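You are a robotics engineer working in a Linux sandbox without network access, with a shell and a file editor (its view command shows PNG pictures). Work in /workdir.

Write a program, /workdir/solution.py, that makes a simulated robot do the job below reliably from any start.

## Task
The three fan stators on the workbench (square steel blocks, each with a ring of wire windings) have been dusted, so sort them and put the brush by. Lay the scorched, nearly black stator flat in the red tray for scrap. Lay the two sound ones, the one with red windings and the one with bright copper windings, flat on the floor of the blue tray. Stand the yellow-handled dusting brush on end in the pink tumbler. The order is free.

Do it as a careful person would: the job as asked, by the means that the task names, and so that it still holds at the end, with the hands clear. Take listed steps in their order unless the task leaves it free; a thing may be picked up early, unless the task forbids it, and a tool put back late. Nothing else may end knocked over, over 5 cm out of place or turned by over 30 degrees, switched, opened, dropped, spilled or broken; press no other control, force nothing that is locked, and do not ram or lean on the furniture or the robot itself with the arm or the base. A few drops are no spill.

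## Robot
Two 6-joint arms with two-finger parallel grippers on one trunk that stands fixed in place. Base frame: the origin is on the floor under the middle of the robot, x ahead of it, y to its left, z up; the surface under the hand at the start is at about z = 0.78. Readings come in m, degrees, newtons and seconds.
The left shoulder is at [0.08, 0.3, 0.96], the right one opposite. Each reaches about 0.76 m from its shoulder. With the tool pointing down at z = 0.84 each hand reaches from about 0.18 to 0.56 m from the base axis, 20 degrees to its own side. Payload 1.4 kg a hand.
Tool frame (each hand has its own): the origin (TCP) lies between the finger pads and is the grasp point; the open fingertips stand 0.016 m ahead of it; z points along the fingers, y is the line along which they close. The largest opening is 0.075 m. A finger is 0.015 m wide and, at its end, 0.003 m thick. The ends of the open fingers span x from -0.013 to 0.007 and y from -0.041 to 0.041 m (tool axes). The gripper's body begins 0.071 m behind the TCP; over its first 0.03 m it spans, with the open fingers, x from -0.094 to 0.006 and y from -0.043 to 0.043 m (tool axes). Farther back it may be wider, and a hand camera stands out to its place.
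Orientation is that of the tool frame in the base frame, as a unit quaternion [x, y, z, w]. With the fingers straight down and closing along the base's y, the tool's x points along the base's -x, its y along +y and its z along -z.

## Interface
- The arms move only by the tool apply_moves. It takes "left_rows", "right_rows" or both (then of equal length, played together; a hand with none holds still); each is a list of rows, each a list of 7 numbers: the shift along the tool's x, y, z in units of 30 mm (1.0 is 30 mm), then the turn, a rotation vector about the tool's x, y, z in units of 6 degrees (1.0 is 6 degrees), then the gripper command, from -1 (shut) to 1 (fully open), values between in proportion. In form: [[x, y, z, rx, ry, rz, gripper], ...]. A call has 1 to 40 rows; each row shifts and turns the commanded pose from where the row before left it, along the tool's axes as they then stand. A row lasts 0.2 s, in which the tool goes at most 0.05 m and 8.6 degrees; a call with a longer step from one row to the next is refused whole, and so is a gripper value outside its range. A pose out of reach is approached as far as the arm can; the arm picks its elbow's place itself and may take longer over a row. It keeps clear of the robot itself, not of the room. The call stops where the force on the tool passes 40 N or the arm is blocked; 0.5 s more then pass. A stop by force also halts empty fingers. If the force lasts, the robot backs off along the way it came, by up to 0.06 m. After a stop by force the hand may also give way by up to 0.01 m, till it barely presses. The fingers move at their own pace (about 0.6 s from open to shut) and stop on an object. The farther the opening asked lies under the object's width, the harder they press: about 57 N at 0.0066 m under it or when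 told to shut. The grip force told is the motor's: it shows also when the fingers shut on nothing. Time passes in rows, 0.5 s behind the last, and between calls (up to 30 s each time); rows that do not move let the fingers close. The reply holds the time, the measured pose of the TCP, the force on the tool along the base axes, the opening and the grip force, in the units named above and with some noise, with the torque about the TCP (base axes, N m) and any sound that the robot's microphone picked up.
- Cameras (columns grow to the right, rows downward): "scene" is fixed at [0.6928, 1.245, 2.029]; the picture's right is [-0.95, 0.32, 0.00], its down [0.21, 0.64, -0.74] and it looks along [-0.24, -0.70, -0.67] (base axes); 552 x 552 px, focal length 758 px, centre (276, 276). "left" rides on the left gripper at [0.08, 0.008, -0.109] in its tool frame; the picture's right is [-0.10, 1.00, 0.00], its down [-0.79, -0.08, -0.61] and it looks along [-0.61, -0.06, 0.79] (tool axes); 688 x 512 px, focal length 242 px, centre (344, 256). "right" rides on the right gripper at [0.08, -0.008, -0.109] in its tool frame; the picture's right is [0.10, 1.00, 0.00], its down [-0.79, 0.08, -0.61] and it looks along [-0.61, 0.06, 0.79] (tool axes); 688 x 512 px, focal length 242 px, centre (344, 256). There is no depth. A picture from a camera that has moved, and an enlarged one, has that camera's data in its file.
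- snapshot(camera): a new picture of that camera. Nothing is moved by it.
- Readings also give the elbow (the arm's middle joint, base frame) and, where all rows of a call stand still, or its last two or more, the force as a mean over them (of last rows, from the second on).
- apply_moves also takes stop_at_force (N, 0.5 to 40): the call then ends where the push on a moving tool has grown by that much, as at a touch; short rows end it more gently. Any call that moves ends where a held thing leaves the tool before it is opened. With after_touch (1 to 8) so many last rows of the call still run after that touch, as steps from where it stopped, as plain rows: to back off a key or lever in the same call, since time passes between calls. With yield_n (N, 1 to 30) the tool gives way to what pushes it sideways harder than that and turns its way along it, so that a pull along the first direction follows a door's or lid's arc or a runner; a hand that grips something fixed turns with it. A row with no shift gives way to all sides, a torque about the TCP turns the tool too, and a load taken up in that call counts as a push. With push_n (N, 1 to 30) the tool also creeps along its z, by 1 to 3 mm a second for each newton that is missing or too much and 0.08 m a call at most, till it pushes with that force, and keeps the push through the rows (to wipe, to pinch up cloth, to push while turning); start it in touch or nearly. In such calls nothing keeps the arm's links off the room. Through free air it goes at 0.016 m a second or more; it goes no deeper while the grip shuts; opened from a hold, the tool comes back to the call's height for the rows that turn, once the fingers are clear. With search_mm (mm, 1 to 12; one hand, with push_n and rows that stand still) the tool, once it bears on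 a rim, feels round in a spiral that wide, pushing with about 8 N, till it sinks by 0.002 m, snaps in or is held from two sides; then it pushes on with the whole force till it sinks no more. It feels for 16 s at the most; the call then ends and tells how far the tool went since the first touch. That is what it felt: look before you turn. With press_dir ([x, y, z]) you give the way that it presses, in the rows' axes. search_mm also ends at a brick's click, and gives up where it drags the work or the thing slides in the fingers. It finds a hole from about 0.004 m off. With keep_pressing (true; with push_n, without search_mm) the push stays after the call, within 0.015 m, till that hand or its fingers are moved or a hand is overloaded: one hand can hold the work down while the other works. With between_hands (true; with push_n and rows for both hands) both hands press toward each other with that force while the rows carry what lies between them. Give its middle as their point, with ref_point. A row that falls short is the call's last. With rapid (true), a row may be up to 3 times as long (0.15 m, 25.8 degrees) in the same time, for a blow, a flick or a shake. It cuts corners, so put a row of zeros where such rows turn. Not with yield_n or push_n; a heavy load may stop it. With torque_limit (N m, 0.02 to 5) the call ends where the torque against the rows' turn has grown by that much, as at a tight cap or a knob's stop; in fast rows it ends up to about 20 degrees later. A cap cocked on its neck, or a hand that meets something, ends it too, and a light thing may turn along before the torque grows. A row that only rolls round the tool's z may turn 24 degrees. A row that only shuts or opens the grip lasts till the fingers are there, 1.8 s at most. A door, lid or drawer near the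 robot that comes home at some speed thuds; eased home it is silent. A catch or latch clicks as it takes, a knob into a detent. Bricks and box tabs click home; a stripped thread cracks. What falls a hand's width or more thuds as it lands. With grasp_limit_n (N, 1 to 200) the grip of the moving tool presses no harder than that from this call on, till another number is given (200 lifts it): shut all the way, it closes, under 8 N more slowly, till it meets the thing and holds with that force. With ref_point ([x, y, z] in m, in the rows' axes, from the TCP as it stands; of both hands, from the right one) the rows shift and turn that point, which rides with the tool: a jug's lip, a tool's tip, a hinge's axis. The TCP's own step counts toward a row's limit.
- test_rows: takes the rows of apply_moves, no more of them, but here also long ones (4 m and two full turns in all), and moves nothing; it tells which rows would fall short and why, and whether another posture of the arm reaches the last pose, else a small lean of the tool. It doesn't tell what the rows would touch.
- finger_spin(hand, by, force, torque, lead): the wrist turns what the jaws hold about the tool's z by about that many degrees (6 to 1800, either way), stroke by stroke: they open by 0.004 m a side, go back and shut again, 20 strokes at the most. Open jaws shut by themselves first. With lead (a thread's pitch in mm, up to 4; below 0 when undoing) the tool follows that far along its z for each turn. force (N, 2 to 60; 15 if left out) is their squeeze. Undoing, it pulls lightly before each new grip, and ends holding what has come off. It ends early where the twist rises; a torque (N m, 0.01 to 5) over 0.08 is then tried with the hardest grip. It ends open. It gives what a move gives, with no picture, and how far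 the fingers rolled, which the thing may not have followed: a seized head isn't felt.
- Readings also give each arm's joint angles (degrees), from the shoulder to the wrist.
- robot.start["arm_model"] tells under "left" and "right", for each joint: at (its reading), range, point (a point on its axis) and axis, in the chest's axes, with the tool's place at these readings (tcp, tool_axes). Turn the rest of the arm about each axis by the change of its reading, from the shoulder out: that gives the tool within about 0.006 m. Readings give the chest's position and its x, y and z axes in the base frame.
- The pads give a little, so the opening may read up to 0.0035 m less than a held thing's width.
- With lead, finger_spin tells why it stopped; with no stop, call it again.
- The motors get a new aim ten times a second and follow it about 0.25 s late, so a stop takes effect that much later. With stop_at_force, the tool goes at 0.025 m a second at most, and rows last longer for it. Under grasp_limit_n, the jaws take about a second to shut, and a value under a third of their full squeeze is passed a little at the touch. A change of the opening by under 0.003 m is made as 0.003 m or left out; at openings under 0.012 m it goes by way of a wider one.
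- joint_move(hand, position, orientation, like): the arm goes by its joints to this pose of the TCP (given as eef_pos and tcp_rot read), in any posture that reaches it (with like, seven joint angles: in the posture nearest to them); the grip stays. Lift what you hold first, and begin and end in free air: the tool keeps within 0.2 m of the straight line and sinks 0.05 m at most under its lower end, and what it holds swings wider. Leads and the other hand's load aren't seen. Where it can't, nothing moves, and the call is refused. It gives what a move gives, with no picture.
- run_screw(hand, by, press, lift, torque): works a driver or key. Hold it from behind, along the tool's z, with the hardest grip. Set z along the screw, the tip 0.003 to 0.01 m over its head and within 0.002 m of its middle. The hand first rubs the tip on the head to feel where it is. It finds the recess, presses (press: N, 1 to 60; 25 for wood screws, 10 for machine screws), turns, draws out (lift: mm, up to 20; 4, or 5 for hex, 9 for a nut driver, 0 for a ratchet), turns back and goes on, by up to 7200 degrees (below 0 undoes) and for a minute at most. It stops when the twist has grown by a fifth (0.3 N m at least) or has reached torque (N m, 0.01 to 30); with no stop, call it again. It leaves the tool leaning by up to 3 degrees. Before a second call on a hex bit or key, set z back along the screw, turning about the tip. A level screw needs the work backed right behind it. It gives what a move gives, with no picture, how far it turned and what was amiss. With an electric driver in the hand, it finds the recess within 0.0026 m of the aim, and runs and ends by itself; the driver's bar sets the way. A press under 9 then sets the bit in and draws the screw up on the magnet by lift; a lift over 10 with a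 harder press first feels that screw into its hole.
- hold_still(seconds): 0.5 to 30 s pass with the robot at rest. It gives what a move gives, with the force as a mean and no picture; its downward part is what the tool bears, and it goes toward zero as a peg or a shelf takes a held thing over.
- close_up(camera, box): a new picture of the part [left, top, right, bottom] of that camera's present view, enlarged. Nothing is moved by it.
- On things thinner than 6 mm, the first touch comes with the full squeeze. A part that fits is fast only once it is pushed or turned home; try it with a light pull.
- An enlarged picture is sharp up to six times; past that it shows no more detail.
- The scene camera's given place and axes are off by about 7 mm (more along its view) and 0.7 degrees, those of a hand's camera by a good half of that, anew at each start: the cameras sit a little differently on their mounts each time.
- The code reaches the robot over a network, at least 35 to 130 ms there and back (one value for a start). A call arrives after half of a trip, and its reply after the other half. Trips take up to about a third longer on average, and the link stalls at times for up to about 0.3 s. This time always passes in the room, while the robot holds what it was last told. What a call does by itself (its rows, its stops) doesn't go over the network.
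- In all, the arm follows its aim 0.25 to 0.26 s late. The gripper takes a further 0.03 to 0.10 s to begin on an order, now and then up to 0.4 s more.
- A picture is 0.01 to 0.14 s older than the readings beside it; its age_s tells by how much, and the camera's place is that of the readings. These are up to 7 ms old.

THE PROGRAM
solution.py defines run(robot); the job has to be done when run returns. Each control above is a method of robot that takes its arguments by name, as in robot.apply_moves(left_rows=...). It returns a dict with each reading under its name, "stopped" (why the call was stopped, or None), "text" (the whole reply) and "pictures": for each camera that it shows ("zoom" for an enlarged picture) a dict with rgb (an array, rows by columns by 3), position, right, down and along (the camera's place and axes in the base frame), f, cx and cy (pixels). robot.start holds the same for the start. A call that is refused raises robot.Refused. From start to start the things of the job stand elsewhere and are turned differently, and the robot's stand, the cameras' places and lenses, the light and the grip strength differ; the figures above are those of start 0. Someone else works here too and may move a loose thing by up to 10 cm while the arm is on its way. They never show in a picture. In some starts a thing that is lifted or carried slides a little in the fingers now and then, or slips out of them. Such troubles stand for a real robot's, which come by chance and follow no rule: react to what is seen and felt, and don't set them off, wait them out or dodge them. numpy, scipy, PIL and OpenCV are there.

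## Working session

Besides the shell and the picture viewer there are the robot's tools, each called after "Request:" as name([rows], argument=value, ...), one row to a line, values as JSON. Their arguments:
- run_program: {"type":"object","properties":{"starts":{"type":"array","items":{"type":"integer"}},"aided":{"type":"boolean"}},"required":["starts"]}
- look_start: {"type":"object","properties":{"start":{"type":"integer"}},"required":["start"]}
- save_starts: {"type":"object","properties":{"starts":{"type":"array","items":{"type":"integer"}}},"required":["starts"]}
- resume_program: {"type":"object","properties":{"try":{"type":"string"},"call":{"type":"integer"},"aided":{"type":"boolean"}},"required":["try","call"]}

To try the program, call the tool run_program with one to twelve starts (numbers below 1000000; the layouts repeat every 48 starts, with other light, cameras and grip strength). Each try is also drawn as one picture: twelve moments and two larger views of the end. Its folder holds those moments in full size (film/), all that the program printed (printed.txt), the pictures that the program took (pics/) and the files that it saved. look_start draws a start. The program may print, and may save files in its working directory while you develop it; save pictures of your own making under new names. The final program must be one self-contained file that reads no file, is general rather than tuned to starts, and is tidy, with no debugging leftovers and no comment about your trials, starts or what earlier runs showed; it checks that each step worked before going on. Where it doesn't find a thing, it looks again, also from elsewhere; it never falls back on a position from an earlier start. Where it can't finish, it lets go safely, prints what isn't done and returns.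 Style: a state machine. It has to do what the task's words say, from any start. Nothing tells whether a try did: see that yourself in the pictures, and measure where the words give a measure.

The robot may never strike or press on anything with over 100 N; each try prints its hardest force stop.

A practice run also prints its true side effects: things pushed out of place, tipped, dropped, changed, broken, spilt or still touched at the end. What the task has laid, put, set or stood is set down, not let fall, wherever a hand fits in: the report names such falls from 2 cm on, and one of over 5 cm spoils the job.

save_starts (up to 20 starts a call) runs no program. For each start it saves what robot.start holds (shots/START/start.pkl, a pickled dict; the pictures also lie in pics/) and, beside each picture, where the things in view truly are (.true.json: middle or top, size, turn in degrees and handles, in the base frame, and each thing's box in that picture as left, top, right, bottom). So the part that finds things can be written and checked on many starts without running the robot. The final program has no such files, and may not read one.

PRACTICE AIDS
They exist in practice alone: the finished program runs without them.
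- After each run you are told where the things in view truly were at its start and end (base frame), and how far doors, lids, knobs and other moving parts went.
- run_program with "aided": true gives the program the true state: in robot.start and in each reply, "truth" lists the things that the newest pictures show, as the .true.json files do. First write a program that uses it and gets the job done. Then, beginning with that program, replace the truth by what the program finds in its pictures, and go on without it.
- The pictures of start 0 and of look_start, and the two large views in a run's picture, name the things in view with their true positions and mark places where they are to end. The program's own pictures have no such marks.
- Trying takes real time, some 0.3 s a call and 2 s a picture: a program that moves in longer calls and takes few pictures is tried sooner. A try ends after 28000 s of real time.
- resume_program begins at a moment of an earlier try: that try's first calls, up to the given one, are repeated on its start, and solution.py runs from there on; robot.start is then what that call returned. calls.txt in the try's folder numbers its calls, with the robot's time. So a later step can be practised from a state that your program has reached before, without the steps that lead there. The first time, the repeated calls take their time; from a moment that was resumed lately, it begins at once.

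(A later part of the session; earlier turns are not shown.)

Request:
run_program(starts=[5060,5061,5062,5063,5064,5065,5066,5067,5068,5069,5070,5071])

```text
start 5060: the program ran to its end; ended at 276 s after 243 calls; force stops 0; side effects: none; picture: runs/061_start5060/film.png
truly, at the start (base frame, m): scorched fan stator middle [0.393, 0.044, 0.802], turned -13.0 degrees; red tray top [0.367, 0.345, 0.783], turned -177.0 degrees; red fan stator middle [0.598, -0.168, 0.799], turned -171.0 degrees; blue tray top [0.379, -0.21, 0.783], turned 179.0 degrees; copper fan stator middle [0.635, -0.029, 0.804], turned -129.0 degrees; yellow dusting brush middle [0.474, -0.083, 0.785], turned 15.0 degrees; pink tumbler middle [0.48, 0.08, 0.829], turned -84.0 degrees; red tray middle [0.367, 0.345, 0.805], turned -177.0 degrees; blue tray middle [0.379, -0.21, 0.794], turned 179.0 degrees; stator bolt middle [0.567, 0.35, 0.783], turned -130.0 degrees; fan rotor middle [0.617, 0.251, 0.796], turned -70.0 degrees; fan regulator board middle [0.63, -0.375, 0.788], turned -86.0 degrees; stator bolt middle [0.635, 0.383, 0.783], turned -60.0 degrees; fan capacitor middle [0.6, 0.54, 0.787], turned -30.0 degrees; hank of copper wire middle [0.765, -0.145, 0.786], turned -80.0 degrees; lead of the bench iron middle [0.775, -0.449, 0.786]
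truly, at the end (base frame, m): scorched fan stator middle [0.362, 0.346, 0.805], turned 93.0 degrees; red tray top [0.367, 0.345, 0.783], turned -177.0 degrees; red fan stator middle [0.417, -0.207, 0.802], turned 180.0 degrees; blue tray top [0.379, -0.21, 0.783], turned 179.0 degrees; copper fan stator middle [0.342, -0.207, 0.806], turned 164.0 degrees; yellow dusting brush middle [0.468, 0.082, 0.86], turned -146.0 degrees; pink tumbler middle [0.481, 0.08, 0.829], turned -84.0 degrees; red tray middle [0.367, 0.345, 0.805], turned -177.0 degrees
truly, parts that move: test key slides from 0 (shut) to 2 (open) mm: -0 at the start, -0 to -0 on the way, -0 at the end; tester power key slides from 0 (shut) to 2 (open) mm: -0 at the start, -0 to -0 on the way, -0 at the end; bench scale tare button slides from 0 (shut) to 2 (open) mm: -0 at the start, -0 to -0 on the way, -0 at the end
All done.

start 5061: the program ran to its end; ended at 267 s after 243 calls; force stops 0; side effects: none; picture: runs/061_start5061/film.png
truly, at the start (base frame, m): scorched fan stator middle [0.387, 0.037, 0.802], turned 167.0 degrees; red tray top [0.492, 0.34, 0.783], turned 123.0 degrees; red fan stator middle [0.627, -0.197, 0.799], turned 57.0 degrees; blue tray top [0.405, -0.362, 0.783], turned 93.0 degrees; copper fan stator middle [0.623, -0.087, 0.804], turned 17.0 degrees; yellow dusting brush middle [0.462, -0.064, 0.785], turned 8.0 degrees; pink tumbler middle [0.603, 0.045, 0.829], turned -136.0 degrees; blue tray middle [0.405, -0.362, 0.794], turned 93.0 degrees; red tray middle [0.492, 0.34, 0.805], turned 123.0 degrees; stator bolt middle [0.617, 0.35, 0.783], turned -130.0 degrees; fan rotor middle [0.667, 0.251, 0.796], turned -70.0 degrees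; fan regulator board middle [0.68, -0.375, 0.788], turned -86.0 degrees
truly, at the end (base frame, m): scorched fan stator middle [0.488, 0.336, 0.805], turned -149.0 degrees; red tray top [0.492, 0.34, 0.783], turned 123.0 degrees; red fan stator middle [0.402, -0.317, 0.802], turned 3.0 degrees; blue tray top [0.405, -0.362, 0.783], turned 93.0 degrees; copper fan stator middle [0.404, -0.4, 0.806], turned -87.0 degrees; yellow dusting brush middle [0.623, 0.043, 0.862], turned -10.0 degrees; pink tumbler middle [0.605, 0.047, 0.829], turned -136.0 degrees; blue tray middle [0.405, -0.362, 0.794], turned 93.0 degrees; red tray middle [0.492, 0.34, 0.805], turned 123.0 degrees
truly, parts that move: test key slides from 0 (shut) to 2 (open) mm: -0 at the start, -0 to -0 on the way, -0 at the end; tester power key slides from 0 (shut) to 2 (open) mm: -0 at the start, -0 to -0 on the way, -0 at the end; bench scale tare button slides from 0 (shut) to 2 (open) mm: -0 at the start, -0 to -0 on the way, -0 at the end
Stopped in CARRY: Stopped('stopped in row 8 (left hand): the held thing left the tool; the commanded pose is now the measured one')
All done.

start 5062: the program ran to its end; ended at 218 s after 202 calls; force stops 0; side effects: none; picture: runs/061_start5062/film.png
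truly, at the start (base frame, m): scorched fan stator middle [0.323, 0.032, 0.802], turned 109.0 degrees; red tray top [0.395, 0.219, 0.783], turned 12.0 degrees; red fan stator middle [0.531, -0.207, 0.799], turned 9.0 degrees; blue tray top [0.341, -0.294, 0.783], turned 88.0 degrees; copper fan stator middle [0.533, -0.02, 0.804], turned 179.0 degrees; yellow dusting brush middle [0.324, -0.114, 0.785], turned 139.0 degrees; pink tumbler middle [0.588, 0.082, 0.829], turned -142.0 degrees; blue tray middle [0.341, -0.294, 0.794], turned 88.0 degrees; red tray middle [0.395, 0.219, 0.805], turned 12.0 degrees; stator bolt middle [0.517, 0.35, 0.783], turned -130.0 degrees; fan rotor middle [0.567, 0.251, 0.796], turned -70.0 degrees; fan regulator board middle [0.58, -0.375, 0.788], turned -86.0 degrees; fan capacitor middle [0.55, 0.54, 0.787], turned -30.0 degrees; hank of copper wire middle [0.715, -0.145, 0.786], turned -80.0 degrees; hank of burnt wire middle [0.745, -0.225, 0.786], turned -80.0 degrees; lead of the bench iron middle [0.725, -0.449, 0.786]
truly, at the end (base frame, m): scorched fan stator middle [0.395, 0.219, 0.805], turned 103.0 degrees; red tray top [0.395, 0.219, 0.783], turned 12.0 degrees; red fan stator middle [0.341, -0.257, 0.802], turned 88.0 degrees; copper fan stator middle [0.336, -0.333, 0.806], turned 89.0 degrees; yellow dusting brush middle [0.583, 0.07, 0.859], turned -143.0 degrees; pink tumbler middle [0.588, 0.082, 0.829], turned -142.0 degrees; blue tray middle [0.341, -0.294, 0.794], turned 88.0 degrees
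truly, parts that move: bench scale tare button slides from 0 (shut) to 2 (open) mm: -0 at the start, -0 to -0 on the way, -0 at the end; test key slides from 0 (shut) to 2 (open) mm: -0 at the start, -0 to -0 on the way, -0 at the end; tester power key slides from 0 (shut) to 2 (open) mm: -0 at the start, -0 to -0 on the way, -0 at the end; station power key slides from 0 (shut) to 2 (open) mm: -0 at the start, -0 to -0 on the way, -0 at the end; third right small parts cabinet drawer slides from 0 (shut) to 125 (open) mm: 0 at the start, 0 to 0 on the way, 0 at the end; bottom right small parts cabinet drawer slides from 0 (shut) to 125 (open) mm: 0 at the start, 0 to 0 on the way, 0 at the end; second right small parts cabinet drawer slides from 0 (shut) to 125 (open) mm: 0 at the start, 0 to 0 on the way, 0 at the end
All done.

start 5063: the program ran to its end; ended at 265 s after 227 calls; force stops 0; side effects: none; picture: runs/061_start5063/film.png
truly, at the start (base frame, m): scorched fan stator middle [0.464, 0.141, 0.802], turned 148.0 degrees; red tray top [0.474, 0.342, 0.783], turned -122.0 degrees; red fan stator middle [0.588, -0.132, 0.799], turned -69.0 degrees; blue tray top [0.435, -0.209, 0.783], turned -88.0 degrees; copper fan stator middle [0.678, -0.04, 0.804], turned -85.0 degrees; yellow dusting brush middle [0.506, 0.005, 0.785], turned -41.0 degrees; pink tumbler middle [0.657, 0.081, 0.829], turned 65.0 degrees; red tray middle [0.474, 0.342, 0.805], turned -122.0 degrees; blue tray middle [0.435, -0.209, 0.794], turned -88.0 degrees; fan rotor middle [0.667, 0.301, 0.796], turned -70.0 degrees; fan regulator board middle [0.68, -0.325, 0.788], turned -86.0 degrees; fan capacitor middle [0.65, 0.59, 0.787], turned -30.0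 degrees; lead of the bench iron middle [0.825, -0.399, 0.786]
truly, at the end (base frame, m): scorched fan stator middle [0.472, 0.34, 0.805], turned 149.0 degrees; red tray top [0.474, 0.342, 0.783], turned -122.0 degrees; red fan stator middle [0.434, -0.166, 0.802], turned 4.0 degrees; blue tray top [0.435, -0.209, 0.783], turned -88.0 degrees; copper fan stator middle [0.433, -0.251, 0.806], turned 2.0 degrees; yellow dusting brush middle [0.65, 0.088, 0.858], turned 142.0 degrees; pink tumbler middle [0.659, 0.08, 0.829], turned 65.0 degrees
truly, parts that move: test key slides from 0 (shut) to 2 (open) mm: -0 at the start, -0 to -0 on the way, -0 at the end; tester power key slides from 0 (shut) to 2 (open) mm: -0 at the start, -0 to -0 on the way, -0 at the end; bench scale tare button slides from 0 (shut) to 2 (open) mm: -0 at the start, -0 to -0 on the way, -0 at the end
All done.

start 5064: the program ran to its end; ended at 216 s after 181 calls; force stops 0; side effects: none; picture: runs/061_start5064/film.png
truly, at the start (base frame, m): scorched fan stator middle [0.385, 0.017, 0.802], turned 35.0 degrees; red tray top [0.434, 0.288, 0.783], turned 134.0 degrees; red fan stator middle [0.604, -0.117, 0.799], turned -107.0 degrees; blue tray top [0.432, -0.303, 0.783], turned 131.0 degrees; copper fan stator middle [0.611, -0.027, 0.804], turned -90.0 degrees; yellow dusting brush middle [0.378, -0.06, 0.785], turned 0.0 degrees; pink tumbler middle [0.643, 0.08, 0.829], turned 26.0 degrees; red tray middle [0.434, 0.288, 0.805], turned 134.0 degrees; blue tray middle [0.432, -0.303, 0.794], turned 131.0 degrees; stator bolt middle [0.567, 0.35, 0.783], turned -130.0 degrees; fan rotor middle [0.617, 0.251, 0.796], turned -70.0 degrees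; fan regulator board middle [0.63, -0.375, 0.788], turned -86.0 degrees; stator bolt middle [0.635, 0.383, 0.783], turned -60.0 degrees; fan capacitor middle [0.6, 0.54, 0.787], turned -30.0 degrees; hank of copper wire middle [0.765, -0.145, 0.786], turned -80.0 degrees; lead of the bench iron middle [0.775, -0.449, 0.786]
truly, at the end (base frame, m): scorched fan stator middle [0.432, 0.286, 0.805], turned 43.0 degrees; red tray top [0.434, 0.288, 0.783], turned 133.0 degrees; red fan stator middle [0.404, -0.271, 0.802], turned 132.0 degrees; blue tray top [0.432, -0.303, 0.783], turned 131.0 degrees; copper fan stator middle [0.46, -0.337, 0.806], turned -137.0 degrees; yellow dusting brush middle [0.657, 0.081, 0.863], turned 0.0 degrees; pink tumbler middle [0.643, 0.08, 0.829], turned 25.0 degrees; blue tray middle [0.432, -0.303, 0.794], turned 131.0 degrees; red tray middle [0.434, 0.288, 0.805], turned 133.0 degrees
truly, parts that move: test key slides from 0 (shut) to 2 (open) mm: -0 at the start, -0 to -0 on the way, -0 at the end; tester power key slides from 0 (shut) to 2 (open) mm: -0 at the start, -0 to -0 on the way, -0 at the end; bench scale tare button slides from 0 (shut) to 2 (open) mm: -0 at the start, -0 to -0 on the way, -0 at the end
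All done.

start 5065: the program ran to its end; ended at 219 s after 199 calls; force stops 0; side effects: none; picture: runs/061_start5065/film.png
truly, at the start (base frame, m): scorched fan stator middle [0.301, -0.039, 0.802], turned -34.0 degrees; red tray top [0.345, 0.186, 0.783], turned 15.0 degrees; red fan stator middle [0.515, -0.226, 0.799], turned 11.0 degrees; blue tray top [0.378, -0.376, 0.783], turned 87.0 degrees; copper fan stator middle [0.491, -0.109, 0.804], turned 47.0 degrees; yellow dusting brush middle [0.328, -0.11, 0.785], turned 0.0 degrees; pink tumbler middle [0.471, -0.005, 0.829], turned 70.0 degrees; blue tray middle [0.378, -0.376, 0.794], turned 87.0 degrees; red tray middle [0.345, 0.186, 0.805], turned 15.0 degrees; stator bolt middle [0.517, 0.3, 0.783], turned -130.0 degrees; fan rotor middle [0.567, 0.201, 0.796], turned -70.0 degrees; stator bolt middle [0.585, 0.333, 0.783], turned -60.0 degrees; fan regulator board middle [0.58, -0.425, 0.788], turned -86.0 degrees; fan capacitor middle [0.55, 0.49, 0.787], turned -30.0 degrees; hank of copper wire middle [0.715, -0.195, 0.786], turned -80.0 degrees; hank of burnt wire middle [0.745, -0.275, 0.786], turned -80.0 degrees
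truly, at the end (base frame, m): scorched fan stator middle [0.346, 0.188, 0.805], turned 16.0 degrees; red tray top [0.345, 0.186, 0.783], turned 15.0 degrees; red fan stator middle [0.368, -0.411, 0.802], turned -94.0 degrees; blue tray top [0.378, -0.376, 0.783], turned 87.0 degrees; copper fan stator middle [0.378, -0.34, 0.806], turned -3.0 degrees; yellow dusting brush middle [0.457, -0.006, 0.862], turned -162.0 degrees; pink tumbler middle [0.475, -0.001, 0.829], turned 70.0 degrees; blue tray middle [0.378, -0.376, 0.794], turned 87.0 degrees
truly, parts that move: bench scale tare button slides from 0 (shut) to 2 (open) mm: -0 at the start, -0 to -0 on the way, -0 at the end; test key slides from 0 (shut) to 2 (open) mm: -0 at the start, -0 to -0 on the way, -0 at the end; tester power key slides from 0 (shut) to 2 (open) mm: -0 at the start, -0 to -0 on the way, -0 at the end
All done.

start 5066: the program ran to its end; ended at 229 s after 201 calls; force stops 0; side effects: none; picture: runs/061_start5066/film.png
truly, at the start (base frame, m): scorched fan stator middle [0.352, -0.012, 0.802], turned -133.0 degrees; red tray top [0.395, 0.155, 0.783], turned -80.0 degrees; red fan stator middle [0.608, -0.165, 0.799], turned 93.0 degrees; blue tray top [0.46, -0.365, 0.783], turned 92.0 degrees; copper fan stator middle [0.502, -0.031, 0.804], turned 13.0 degrees; yellow dusting brush middle [0.381, -0.131, 0.785], turned 19.0 degrees; pink tumbler middle [0.581, 0.057, 0.829], turned 178.0 degrees; blue tray middle [0.46, -0.365, 0.794], turned 92.0 degrees; red tray middle [0.395, 0.155, 0.805], turned -80.0 degrees; stator bolt middle [0.567, 0.3, 0.783], turned -130.0 degrees; fan rotor middle [0.617, 0.201, 0.796], turned -70.0 degrees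; stator bolt middle [0.613, 0.397, 0.783], turned 20.0 degrees; stator bolt middle [0.635, 0.333, 0.783], turned -60.0 degrees; fan regulator board middle [0.63, -0.425, 0.788], turned -86.0 degrees; fan capacitor middle [0.6, 0.49, 0.787], turned -30.0 degrees; hank of copper wire middle [0.765, -0.195, 0.786], turned -80.0 degrees
truly, at the end (base frame, m): scorched fan stator middle [0.397, 0.149, 0.805], turned -81.0 degrees; red tray top [0.395, 0.155, 0.783], turned -80.0 degrees; red fan stator middle [0.456, -0.316, 0.802], turned 3.0 degrees; blue tray top [0.46, -0.365, 0.783], turned 92.0 degrees; copper fan stator middle [0.458, -0.406, 0.806], turned -89.0 degrees; yellow dusting brush middle [0.572, 0.049, 0.858], turned -149.0 degrees; pink tumbler middle [0.581, 0.057, 0.829], turned 179.0 degrees; blue tray middle [0.46, -0.365, 0.794], turned 92.0 degrees
truly, parts that move: test key slides from 0 (shut) to 2 (open) mm: -0 at the start, -0 to -0 on the way, -0 at the end; tester power key slides from 0 (shut) to 2 (open) mm: -0 at the start, -0 to -0 on the way, -0 at the end; bench scale tare button slides from 0 (shut) to 2 (open) mm: -0 at the start, -0 to -0 on the way, -0 at the end
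All done.

start 5067: the program ran to its end; ended at 288 s after 266 calls; force stops 0; side effects: none; picture: runs/061_start5067/film.png
truly, at the start (base frame, m): scorched fan stator middle [0.442, 0.059, 0.802], turned 122.0 degrees; red tray top [0.431, 0.249, 0.783], turned -18.0 degrees; red fan stator middle [0.564, -0.166, 0.799], turned 102.0 degrees; blue tray top [0.444, -0.341, 0.783], turned 38.0 degrees; copper fan stator middle [0.643, -0.071, 0.804], turned 156.0 degrees; yellow dusting brush middle [0.523, -0.006, 0.785], turned -89.0 degrees; pink tumbler middle [0.613, 0.081, 0.829], turned -131.0 degrees; red tray middle [0.431, 0.249, 0.805], turned -18.0 degrees; blue tray middle [0.444, -0.341, 0.794], turned 38.0 degrees; stator bolt middle [0.617, 0.35, 0.783], turned -130.0 degrees; fan rotor middle [0.667, 0.251, 0.796], turned -70.0 degrees; fan regulator board middle [0.68, -0.375, 0.788], turned -86.0 degrees; stator bolt middle [0.663, 0.447, 0.783], turned 20.0 degrees; stator bolt middle [0.699, 0.475, 0.783], turned -15.0 degrees; fan capacitor middle [0.65, 0.54, 0.787], turned -30.0 degrees
truly, at the end (base frame, m): scorched fan stator middle [0.431, 0.253, 0.805], turned 163.0 degrees; red tray top [0.431, 0.249, 0.783], turned -18.0 degrees; red fan stator middle [0.477, -0.314, 0.802], turned 127.0 degrees; blue tray top [0.444, -0.341, 0.783], turned 38.0 degrees; copper fan stator middle [0.414, -0.364, 0.806], turned -145.0 degrees; yellow dusting brush middle [0.602, 0.075, 0.859], turned -128.0 degrees; pink tumbler middle [0.613, 0.081, 0.829], turned -130.0 degrees
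truly, parts that move: test key slides from 0 (shut) to 2 (open) mm: -0 at the start, -0 to -0 on the way, -0 at the end; bench scale tare button slides from 0 (shut) to 2 (open) mm: -0 at the start, -0 to -0 on the way, -0 at the end; tester power key slides from 0 (shut) to 2 (open) mm: -0 at the start, -0 to -0 on the way, -0 at the end
Stopped in LIFT: Stopped('stopped in row 8 (right hand): the held thing left the tool; the commanded pose is now the measured one')
All done.

start 5068: the program ran to its end; ended at 204 s after 181 calls; force stops 0; side effects: none; picture: runs/061_start5068/film.png
truly, at the start (base frame, m): scorched fan stator middle [0.366, 0.045, 0.802], turned 103.0 degrees; red tray top [0.411, 0.21, 0.783], turned 3.0 degrees; red fan stator middle [0.451, -0.201, 0.799], turned -25.0 degrees; blue tray top [0.438, -0.364, 0.783], turned 4.0 degrees; copper fan stator middle [0.608, -0.078, 0.804], turned -114.0 degrees; yellow dusting brush middle [0.423, -0.086, 0.785], turned 145.0 degrees; pink tumbler middle [0.465, 0.032, 0.829], turned -167.0 degrees; blue tray middle [0.438, -0.364, 0.794], turned 4.0 degrees; red tray middle [0.411, 0.21, 0.805], turned 3.0 degrees; stator bolt middle [0.567, 0.3, 0.783], turned -130.0 degrees; fan rotor middle [0.617, 0.201, 0.796], turned -70.0 degrees; stator bolt middle [0.635, 0.333, 0.783], turned -60.0 degrees; fan regulator board middle [0.63, -0.425, 0.788], turned -86.0 degrees; fan capacitor middle [0.6, 0.49, 0.787], turned -30.0 degrees; hank of copper wire middle [0.765, -0.195, 0.786], turned -80.0 degrees; hank of burnt wire middle [0.795, -0.275, 0.786], turned -80.0 degrees
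truly, at the end (base frame, m): scorched fan stator middle [0.411, 0.209, 0.805], turned 138.0 degrees; red tray top [0.411, 0.21, 0.783], turned 3.0 degrees; red fan stator middle [0.477, -0.362, 0.802], turned -87.0 degrees; blue tray top [0.438, -0.364, 0.783], turned 4.0 degrees; copper fan stator middle [0.399, -0.367, 0.806], turned -178.0 degrees; yellow dusting brush middle [0.459, 0.02, 0.859], turned -84.0 degrees; pink tumbler middle [0.465, 0.032, 0.829], turned -167.0 degrees; blue tray middle [0.438, -0.364, 0.794], turned 4.0 degrees
truly, parts that move: test key slides from 0 (shut) to 2 (open) mm: -0 at the start, -0 to -0 on the way, -0 at the end; bench scale tare button slides from 0 (shut) to 2 (open) mm: -0 at the start, -0 to -0 on the way, -0 at the end
All done.

start 5069: the program ran to its end; ended at 223 s after 203 calls; force stops 0; side effects: none; picture: runs/061_start5069/film.png
truly, at the start (base frame, m): scorched fan stator middle [0.435, 0.072, 0.802], turned 162.0 degrees; red tray top [0.413, 0.342, 0.783], turned -156.0 degrees; red fan stator middle [0.614, -0.206, 0.799], turned -14.0 degrees; blue tray top [0.395, -0.351, 0.783], turned -87.0 degrees; copper fan stator middle [0.639, -0.09, 0.804], turned 165.0 degrees; yellow dusting brush middle [0.394, -0.037, 0.785], turned -17.0 degrees; pink tumbler middle [0.552, 0.137, 0.829], turned -120.0 degrees; red tray middle [0.413, 0.342, 0.805], turned -156.0 degrees; blue tray middle [0.395, -0.351, 0.794], turned -87.0 degrees; stator bolt middle [0.567, 0.35, 0.783], turned -130.0 degrees; fan rotor middle [0.617, 0.251, 0.796], turned -70.0 degrees; fan regulator board middle [0.63, -0.375, 0.788], turned -86.0 degrees; stator bolt middle [0.635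, 0.383, 0.783], turned -60.0 degrees; stator bolt middle [0.613, 0.447, 0.783], turned 20.0 degrees; fan capacitor middle [0.6, 0.54, 0.787], turned -30.0 degrees; hank of copper wire middle [0.765, -0.145, 0.786], turned -80.0 degrees
truly, at the end (base frame, m): scorched fan stator middle [0.412, 0.337, 0.805], turned -156.0 degrees; red tray top [0.413, 0.342, 0.783], turned -156.0 degrees; red fan stator middle [0.396, -0.39, 0.802], turned -85.0 degrees; copper fan stator middle [0.394, -0.31, 0.806], turned 106.0 degrees; yellow dusting brush middle [0.567, 0.14, 0.859], turned 62.0 degrees; pink tumbler middle [0.556, 0.135, 0.829], turned -120.0 degrees; blue tray middle [0.395, -0.351, 0.794], turned -87.0 degrees; red tray middle [0.413, 0.342, 0.805], turned -156.0 degrees
truly, parts that move: test key slides from 0 (shut) to 2 (open) mm: -0 at the start, -0 to -0 on the way, -0 at the end; tester power key slides from 0 (shut) to 2 (open) mm: -0 at the start, -0 to -0 on the way, -0 at the end; bench scale tare button slides from 0 (shut) to 2 (open) mm: -0 at the start, -0 to -0 on the way, -0 at the end
All done.

start 5070: the program ran to its end; ended at 231 s after 201 calls; force stops 0; side effects: none; picture: runs/061_start5070/film.png
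truly, at the start (base frame, m): scorched fan stator middle [0.347, 0.013, 0.802], turned -172.0 degrees; red tray top [0.401, 0.204, 0.783], turned -179.0 degrees; red fan stator middle [0.51, -0.168, 0.799], turned -20.0 degrees; blue tray top [0.375, -0.316, 0.783], turned 84.0 degrees; copper fan stator middle [0.481, -0.052, 0.804], turned -43.0 degrees; yellow dusting brush middle [0.334, -0.135, 0.785], turned 149.0 degrees; pink tumbler middle [0.532, 0.108, 0.829], turned 37.0 degrees; blue tray middle [0.375, -0.316, 0.794], turned 84.0 degrees; red tray middle [0.401, 0.204, 0.805], turned -179.0 degrees; stator bolt middle [0.517, 0.35, 0.783], turned -130.0 degrees; fan rotor middle [0.567, 0.251, 0.796], turned -70.0 degrees; fan regulator board middle [0.58, -0.375, 0.788], turned -86.0 degrees; stator bolt middle [0.599, 0.475, 0.783], turned -15.0 degrees; fan capacitor middle [0.55, 0.54, 0.787], turned -30.0 degrees; hank of copper wire middle [0.715, -0.145, 0.786], turned -80.0 degrees; hank of burnt wire middle [0.745, -0.225, 0.786], turned -80.0 degrees
truly, at the end (base frame, m): scorched fan stator middle [0.4, 0.207, 0.805], turned -134.0 degrees; red tray top [0.401, 0.204, 0.783], turned -179.0 degrees; red fan stator middle [0.379, -0.277, 0.802], turned -6.0 degrees; blue tray top [0.375, -0.316, 0.783], turned 84.0 degrees; copper fan stator middle [0.371, -0.355, 0.806], turned -5.0 degrees; yellow dusting brush middle [0.524, 0.099, 0.859], turned -168.0 degrees; pink tumbler middle [0.533, 0.109, 0.829], turned 36.0 degrees; blue tray middle [0.375, -0.316, 0.794], turned 84.0 degrees
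truly, parts that move: bench scale tare button slides from 0 (shut) to 2 (open) mm: -0 at the start, -0 to -0 on the way, -0 at the end; test key slides from 0 (shut) to 2 (open) mm: -0 at the start, -0 to -0 on the way, -0 at the end; tester power key slides from 0 (shut) to 2 (open) mm: -0 at the start, -0 to -0 on the way, -0 at the end
All done.

start 5071: the program ran to its end; ended at 195 s after 178 calls; force stops 0; side effects: none; picture: runs/061_start5071/film.png
truly, at the start (base frame, m): scorched fan stator middle [0.398, 0.031, 0.802], turned 21.0 degrees; red tray top [0.43, 0.345, 0.783], turned 82.0 degrees; red fan stator middle [0.59, -0.181, 0.799], turned -152.0 degrees; blue tray top [0.427, -0.348, 0.783], turned 164.0 degrees; copper fan stator middle [0.619, -0.08, 0.804], turned -7.0 degrees; yellow dusting brush middle [0.43, -0.095, 0.785], turned -131.0 degrees; pink tumbler middle [0.498, 0.049, 0.829], turned 118.0 degrees; red tray middle [0.43, 0.345, 0.805], turned 82.0 degrees; blue tray middle [0.427, -0.348, 0.794], turned 164.0 degrees; stator bolt middle [0.567, 0.35, 0.783], turned -130.0 degrees; fan rotor middle [0.617, 0.251, 0.796], turned -70.0 degrees; fan regulator board middle [0.63, -0.375, 0.788], turned -86.0 degrees; stator bolt middle [0.635, 0.383, 0.783], turned -60.0 degrees; stator bolt middle [0.613, 0.447, 0.783], turned 20.0 degrees; fan capacitor middle [0.6, 0.54, 0.787], turned -30.0 degrees; hank of copper wire middle [0.765, -0.145, 0.786], turned -80.0 degrees
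truly, at the end (base frame, m): scorched fan stator middle [0.427, 0.346, 0.805], turned 83.0 degrees; red tray top [0.43, 0.345, 0.783], turned 81.0 degrees; red fan stator middle [0.459, -0.356, 0.802], turned 164.0 degrees; blue tray top [0.427, -0.348, 0.783], turned 164.0 degrees; copper fan stator middle [0.399, -0.341, 0.806], turned -16.0 degrees; yellow dusting brush middle [0.507, 0.041, 0.858], turned -67.0 degrees; pink tumbler middle [0.498, 0.049, 0.829], turned 118.0 degrees; blue tray middle [0.427, -0.348, 0.794], turned 164.0 degrees; red tray middle [0.43, 0.345, 0.805], turned 81.0 degrees
truly, parts that move: test key slides from 0 (shut) to 2 (open) mm: -0 at the start, -0 to -0 on the way, -0 at the end; tester power key slides from 0 (shut) to 2 (open) mm: -0 at the start, -0 to -0 on the way, -0 at the end; station power key slides from 0 (shut) to 2 (open) mm: -0 at the start, -0 to -0 on the way, -0 at the end; bench scale tare button slides from 0 (shut) to 2 (open) mm: -0 at the start, -0 to -0 on the way, -0 at the end
All done.
```

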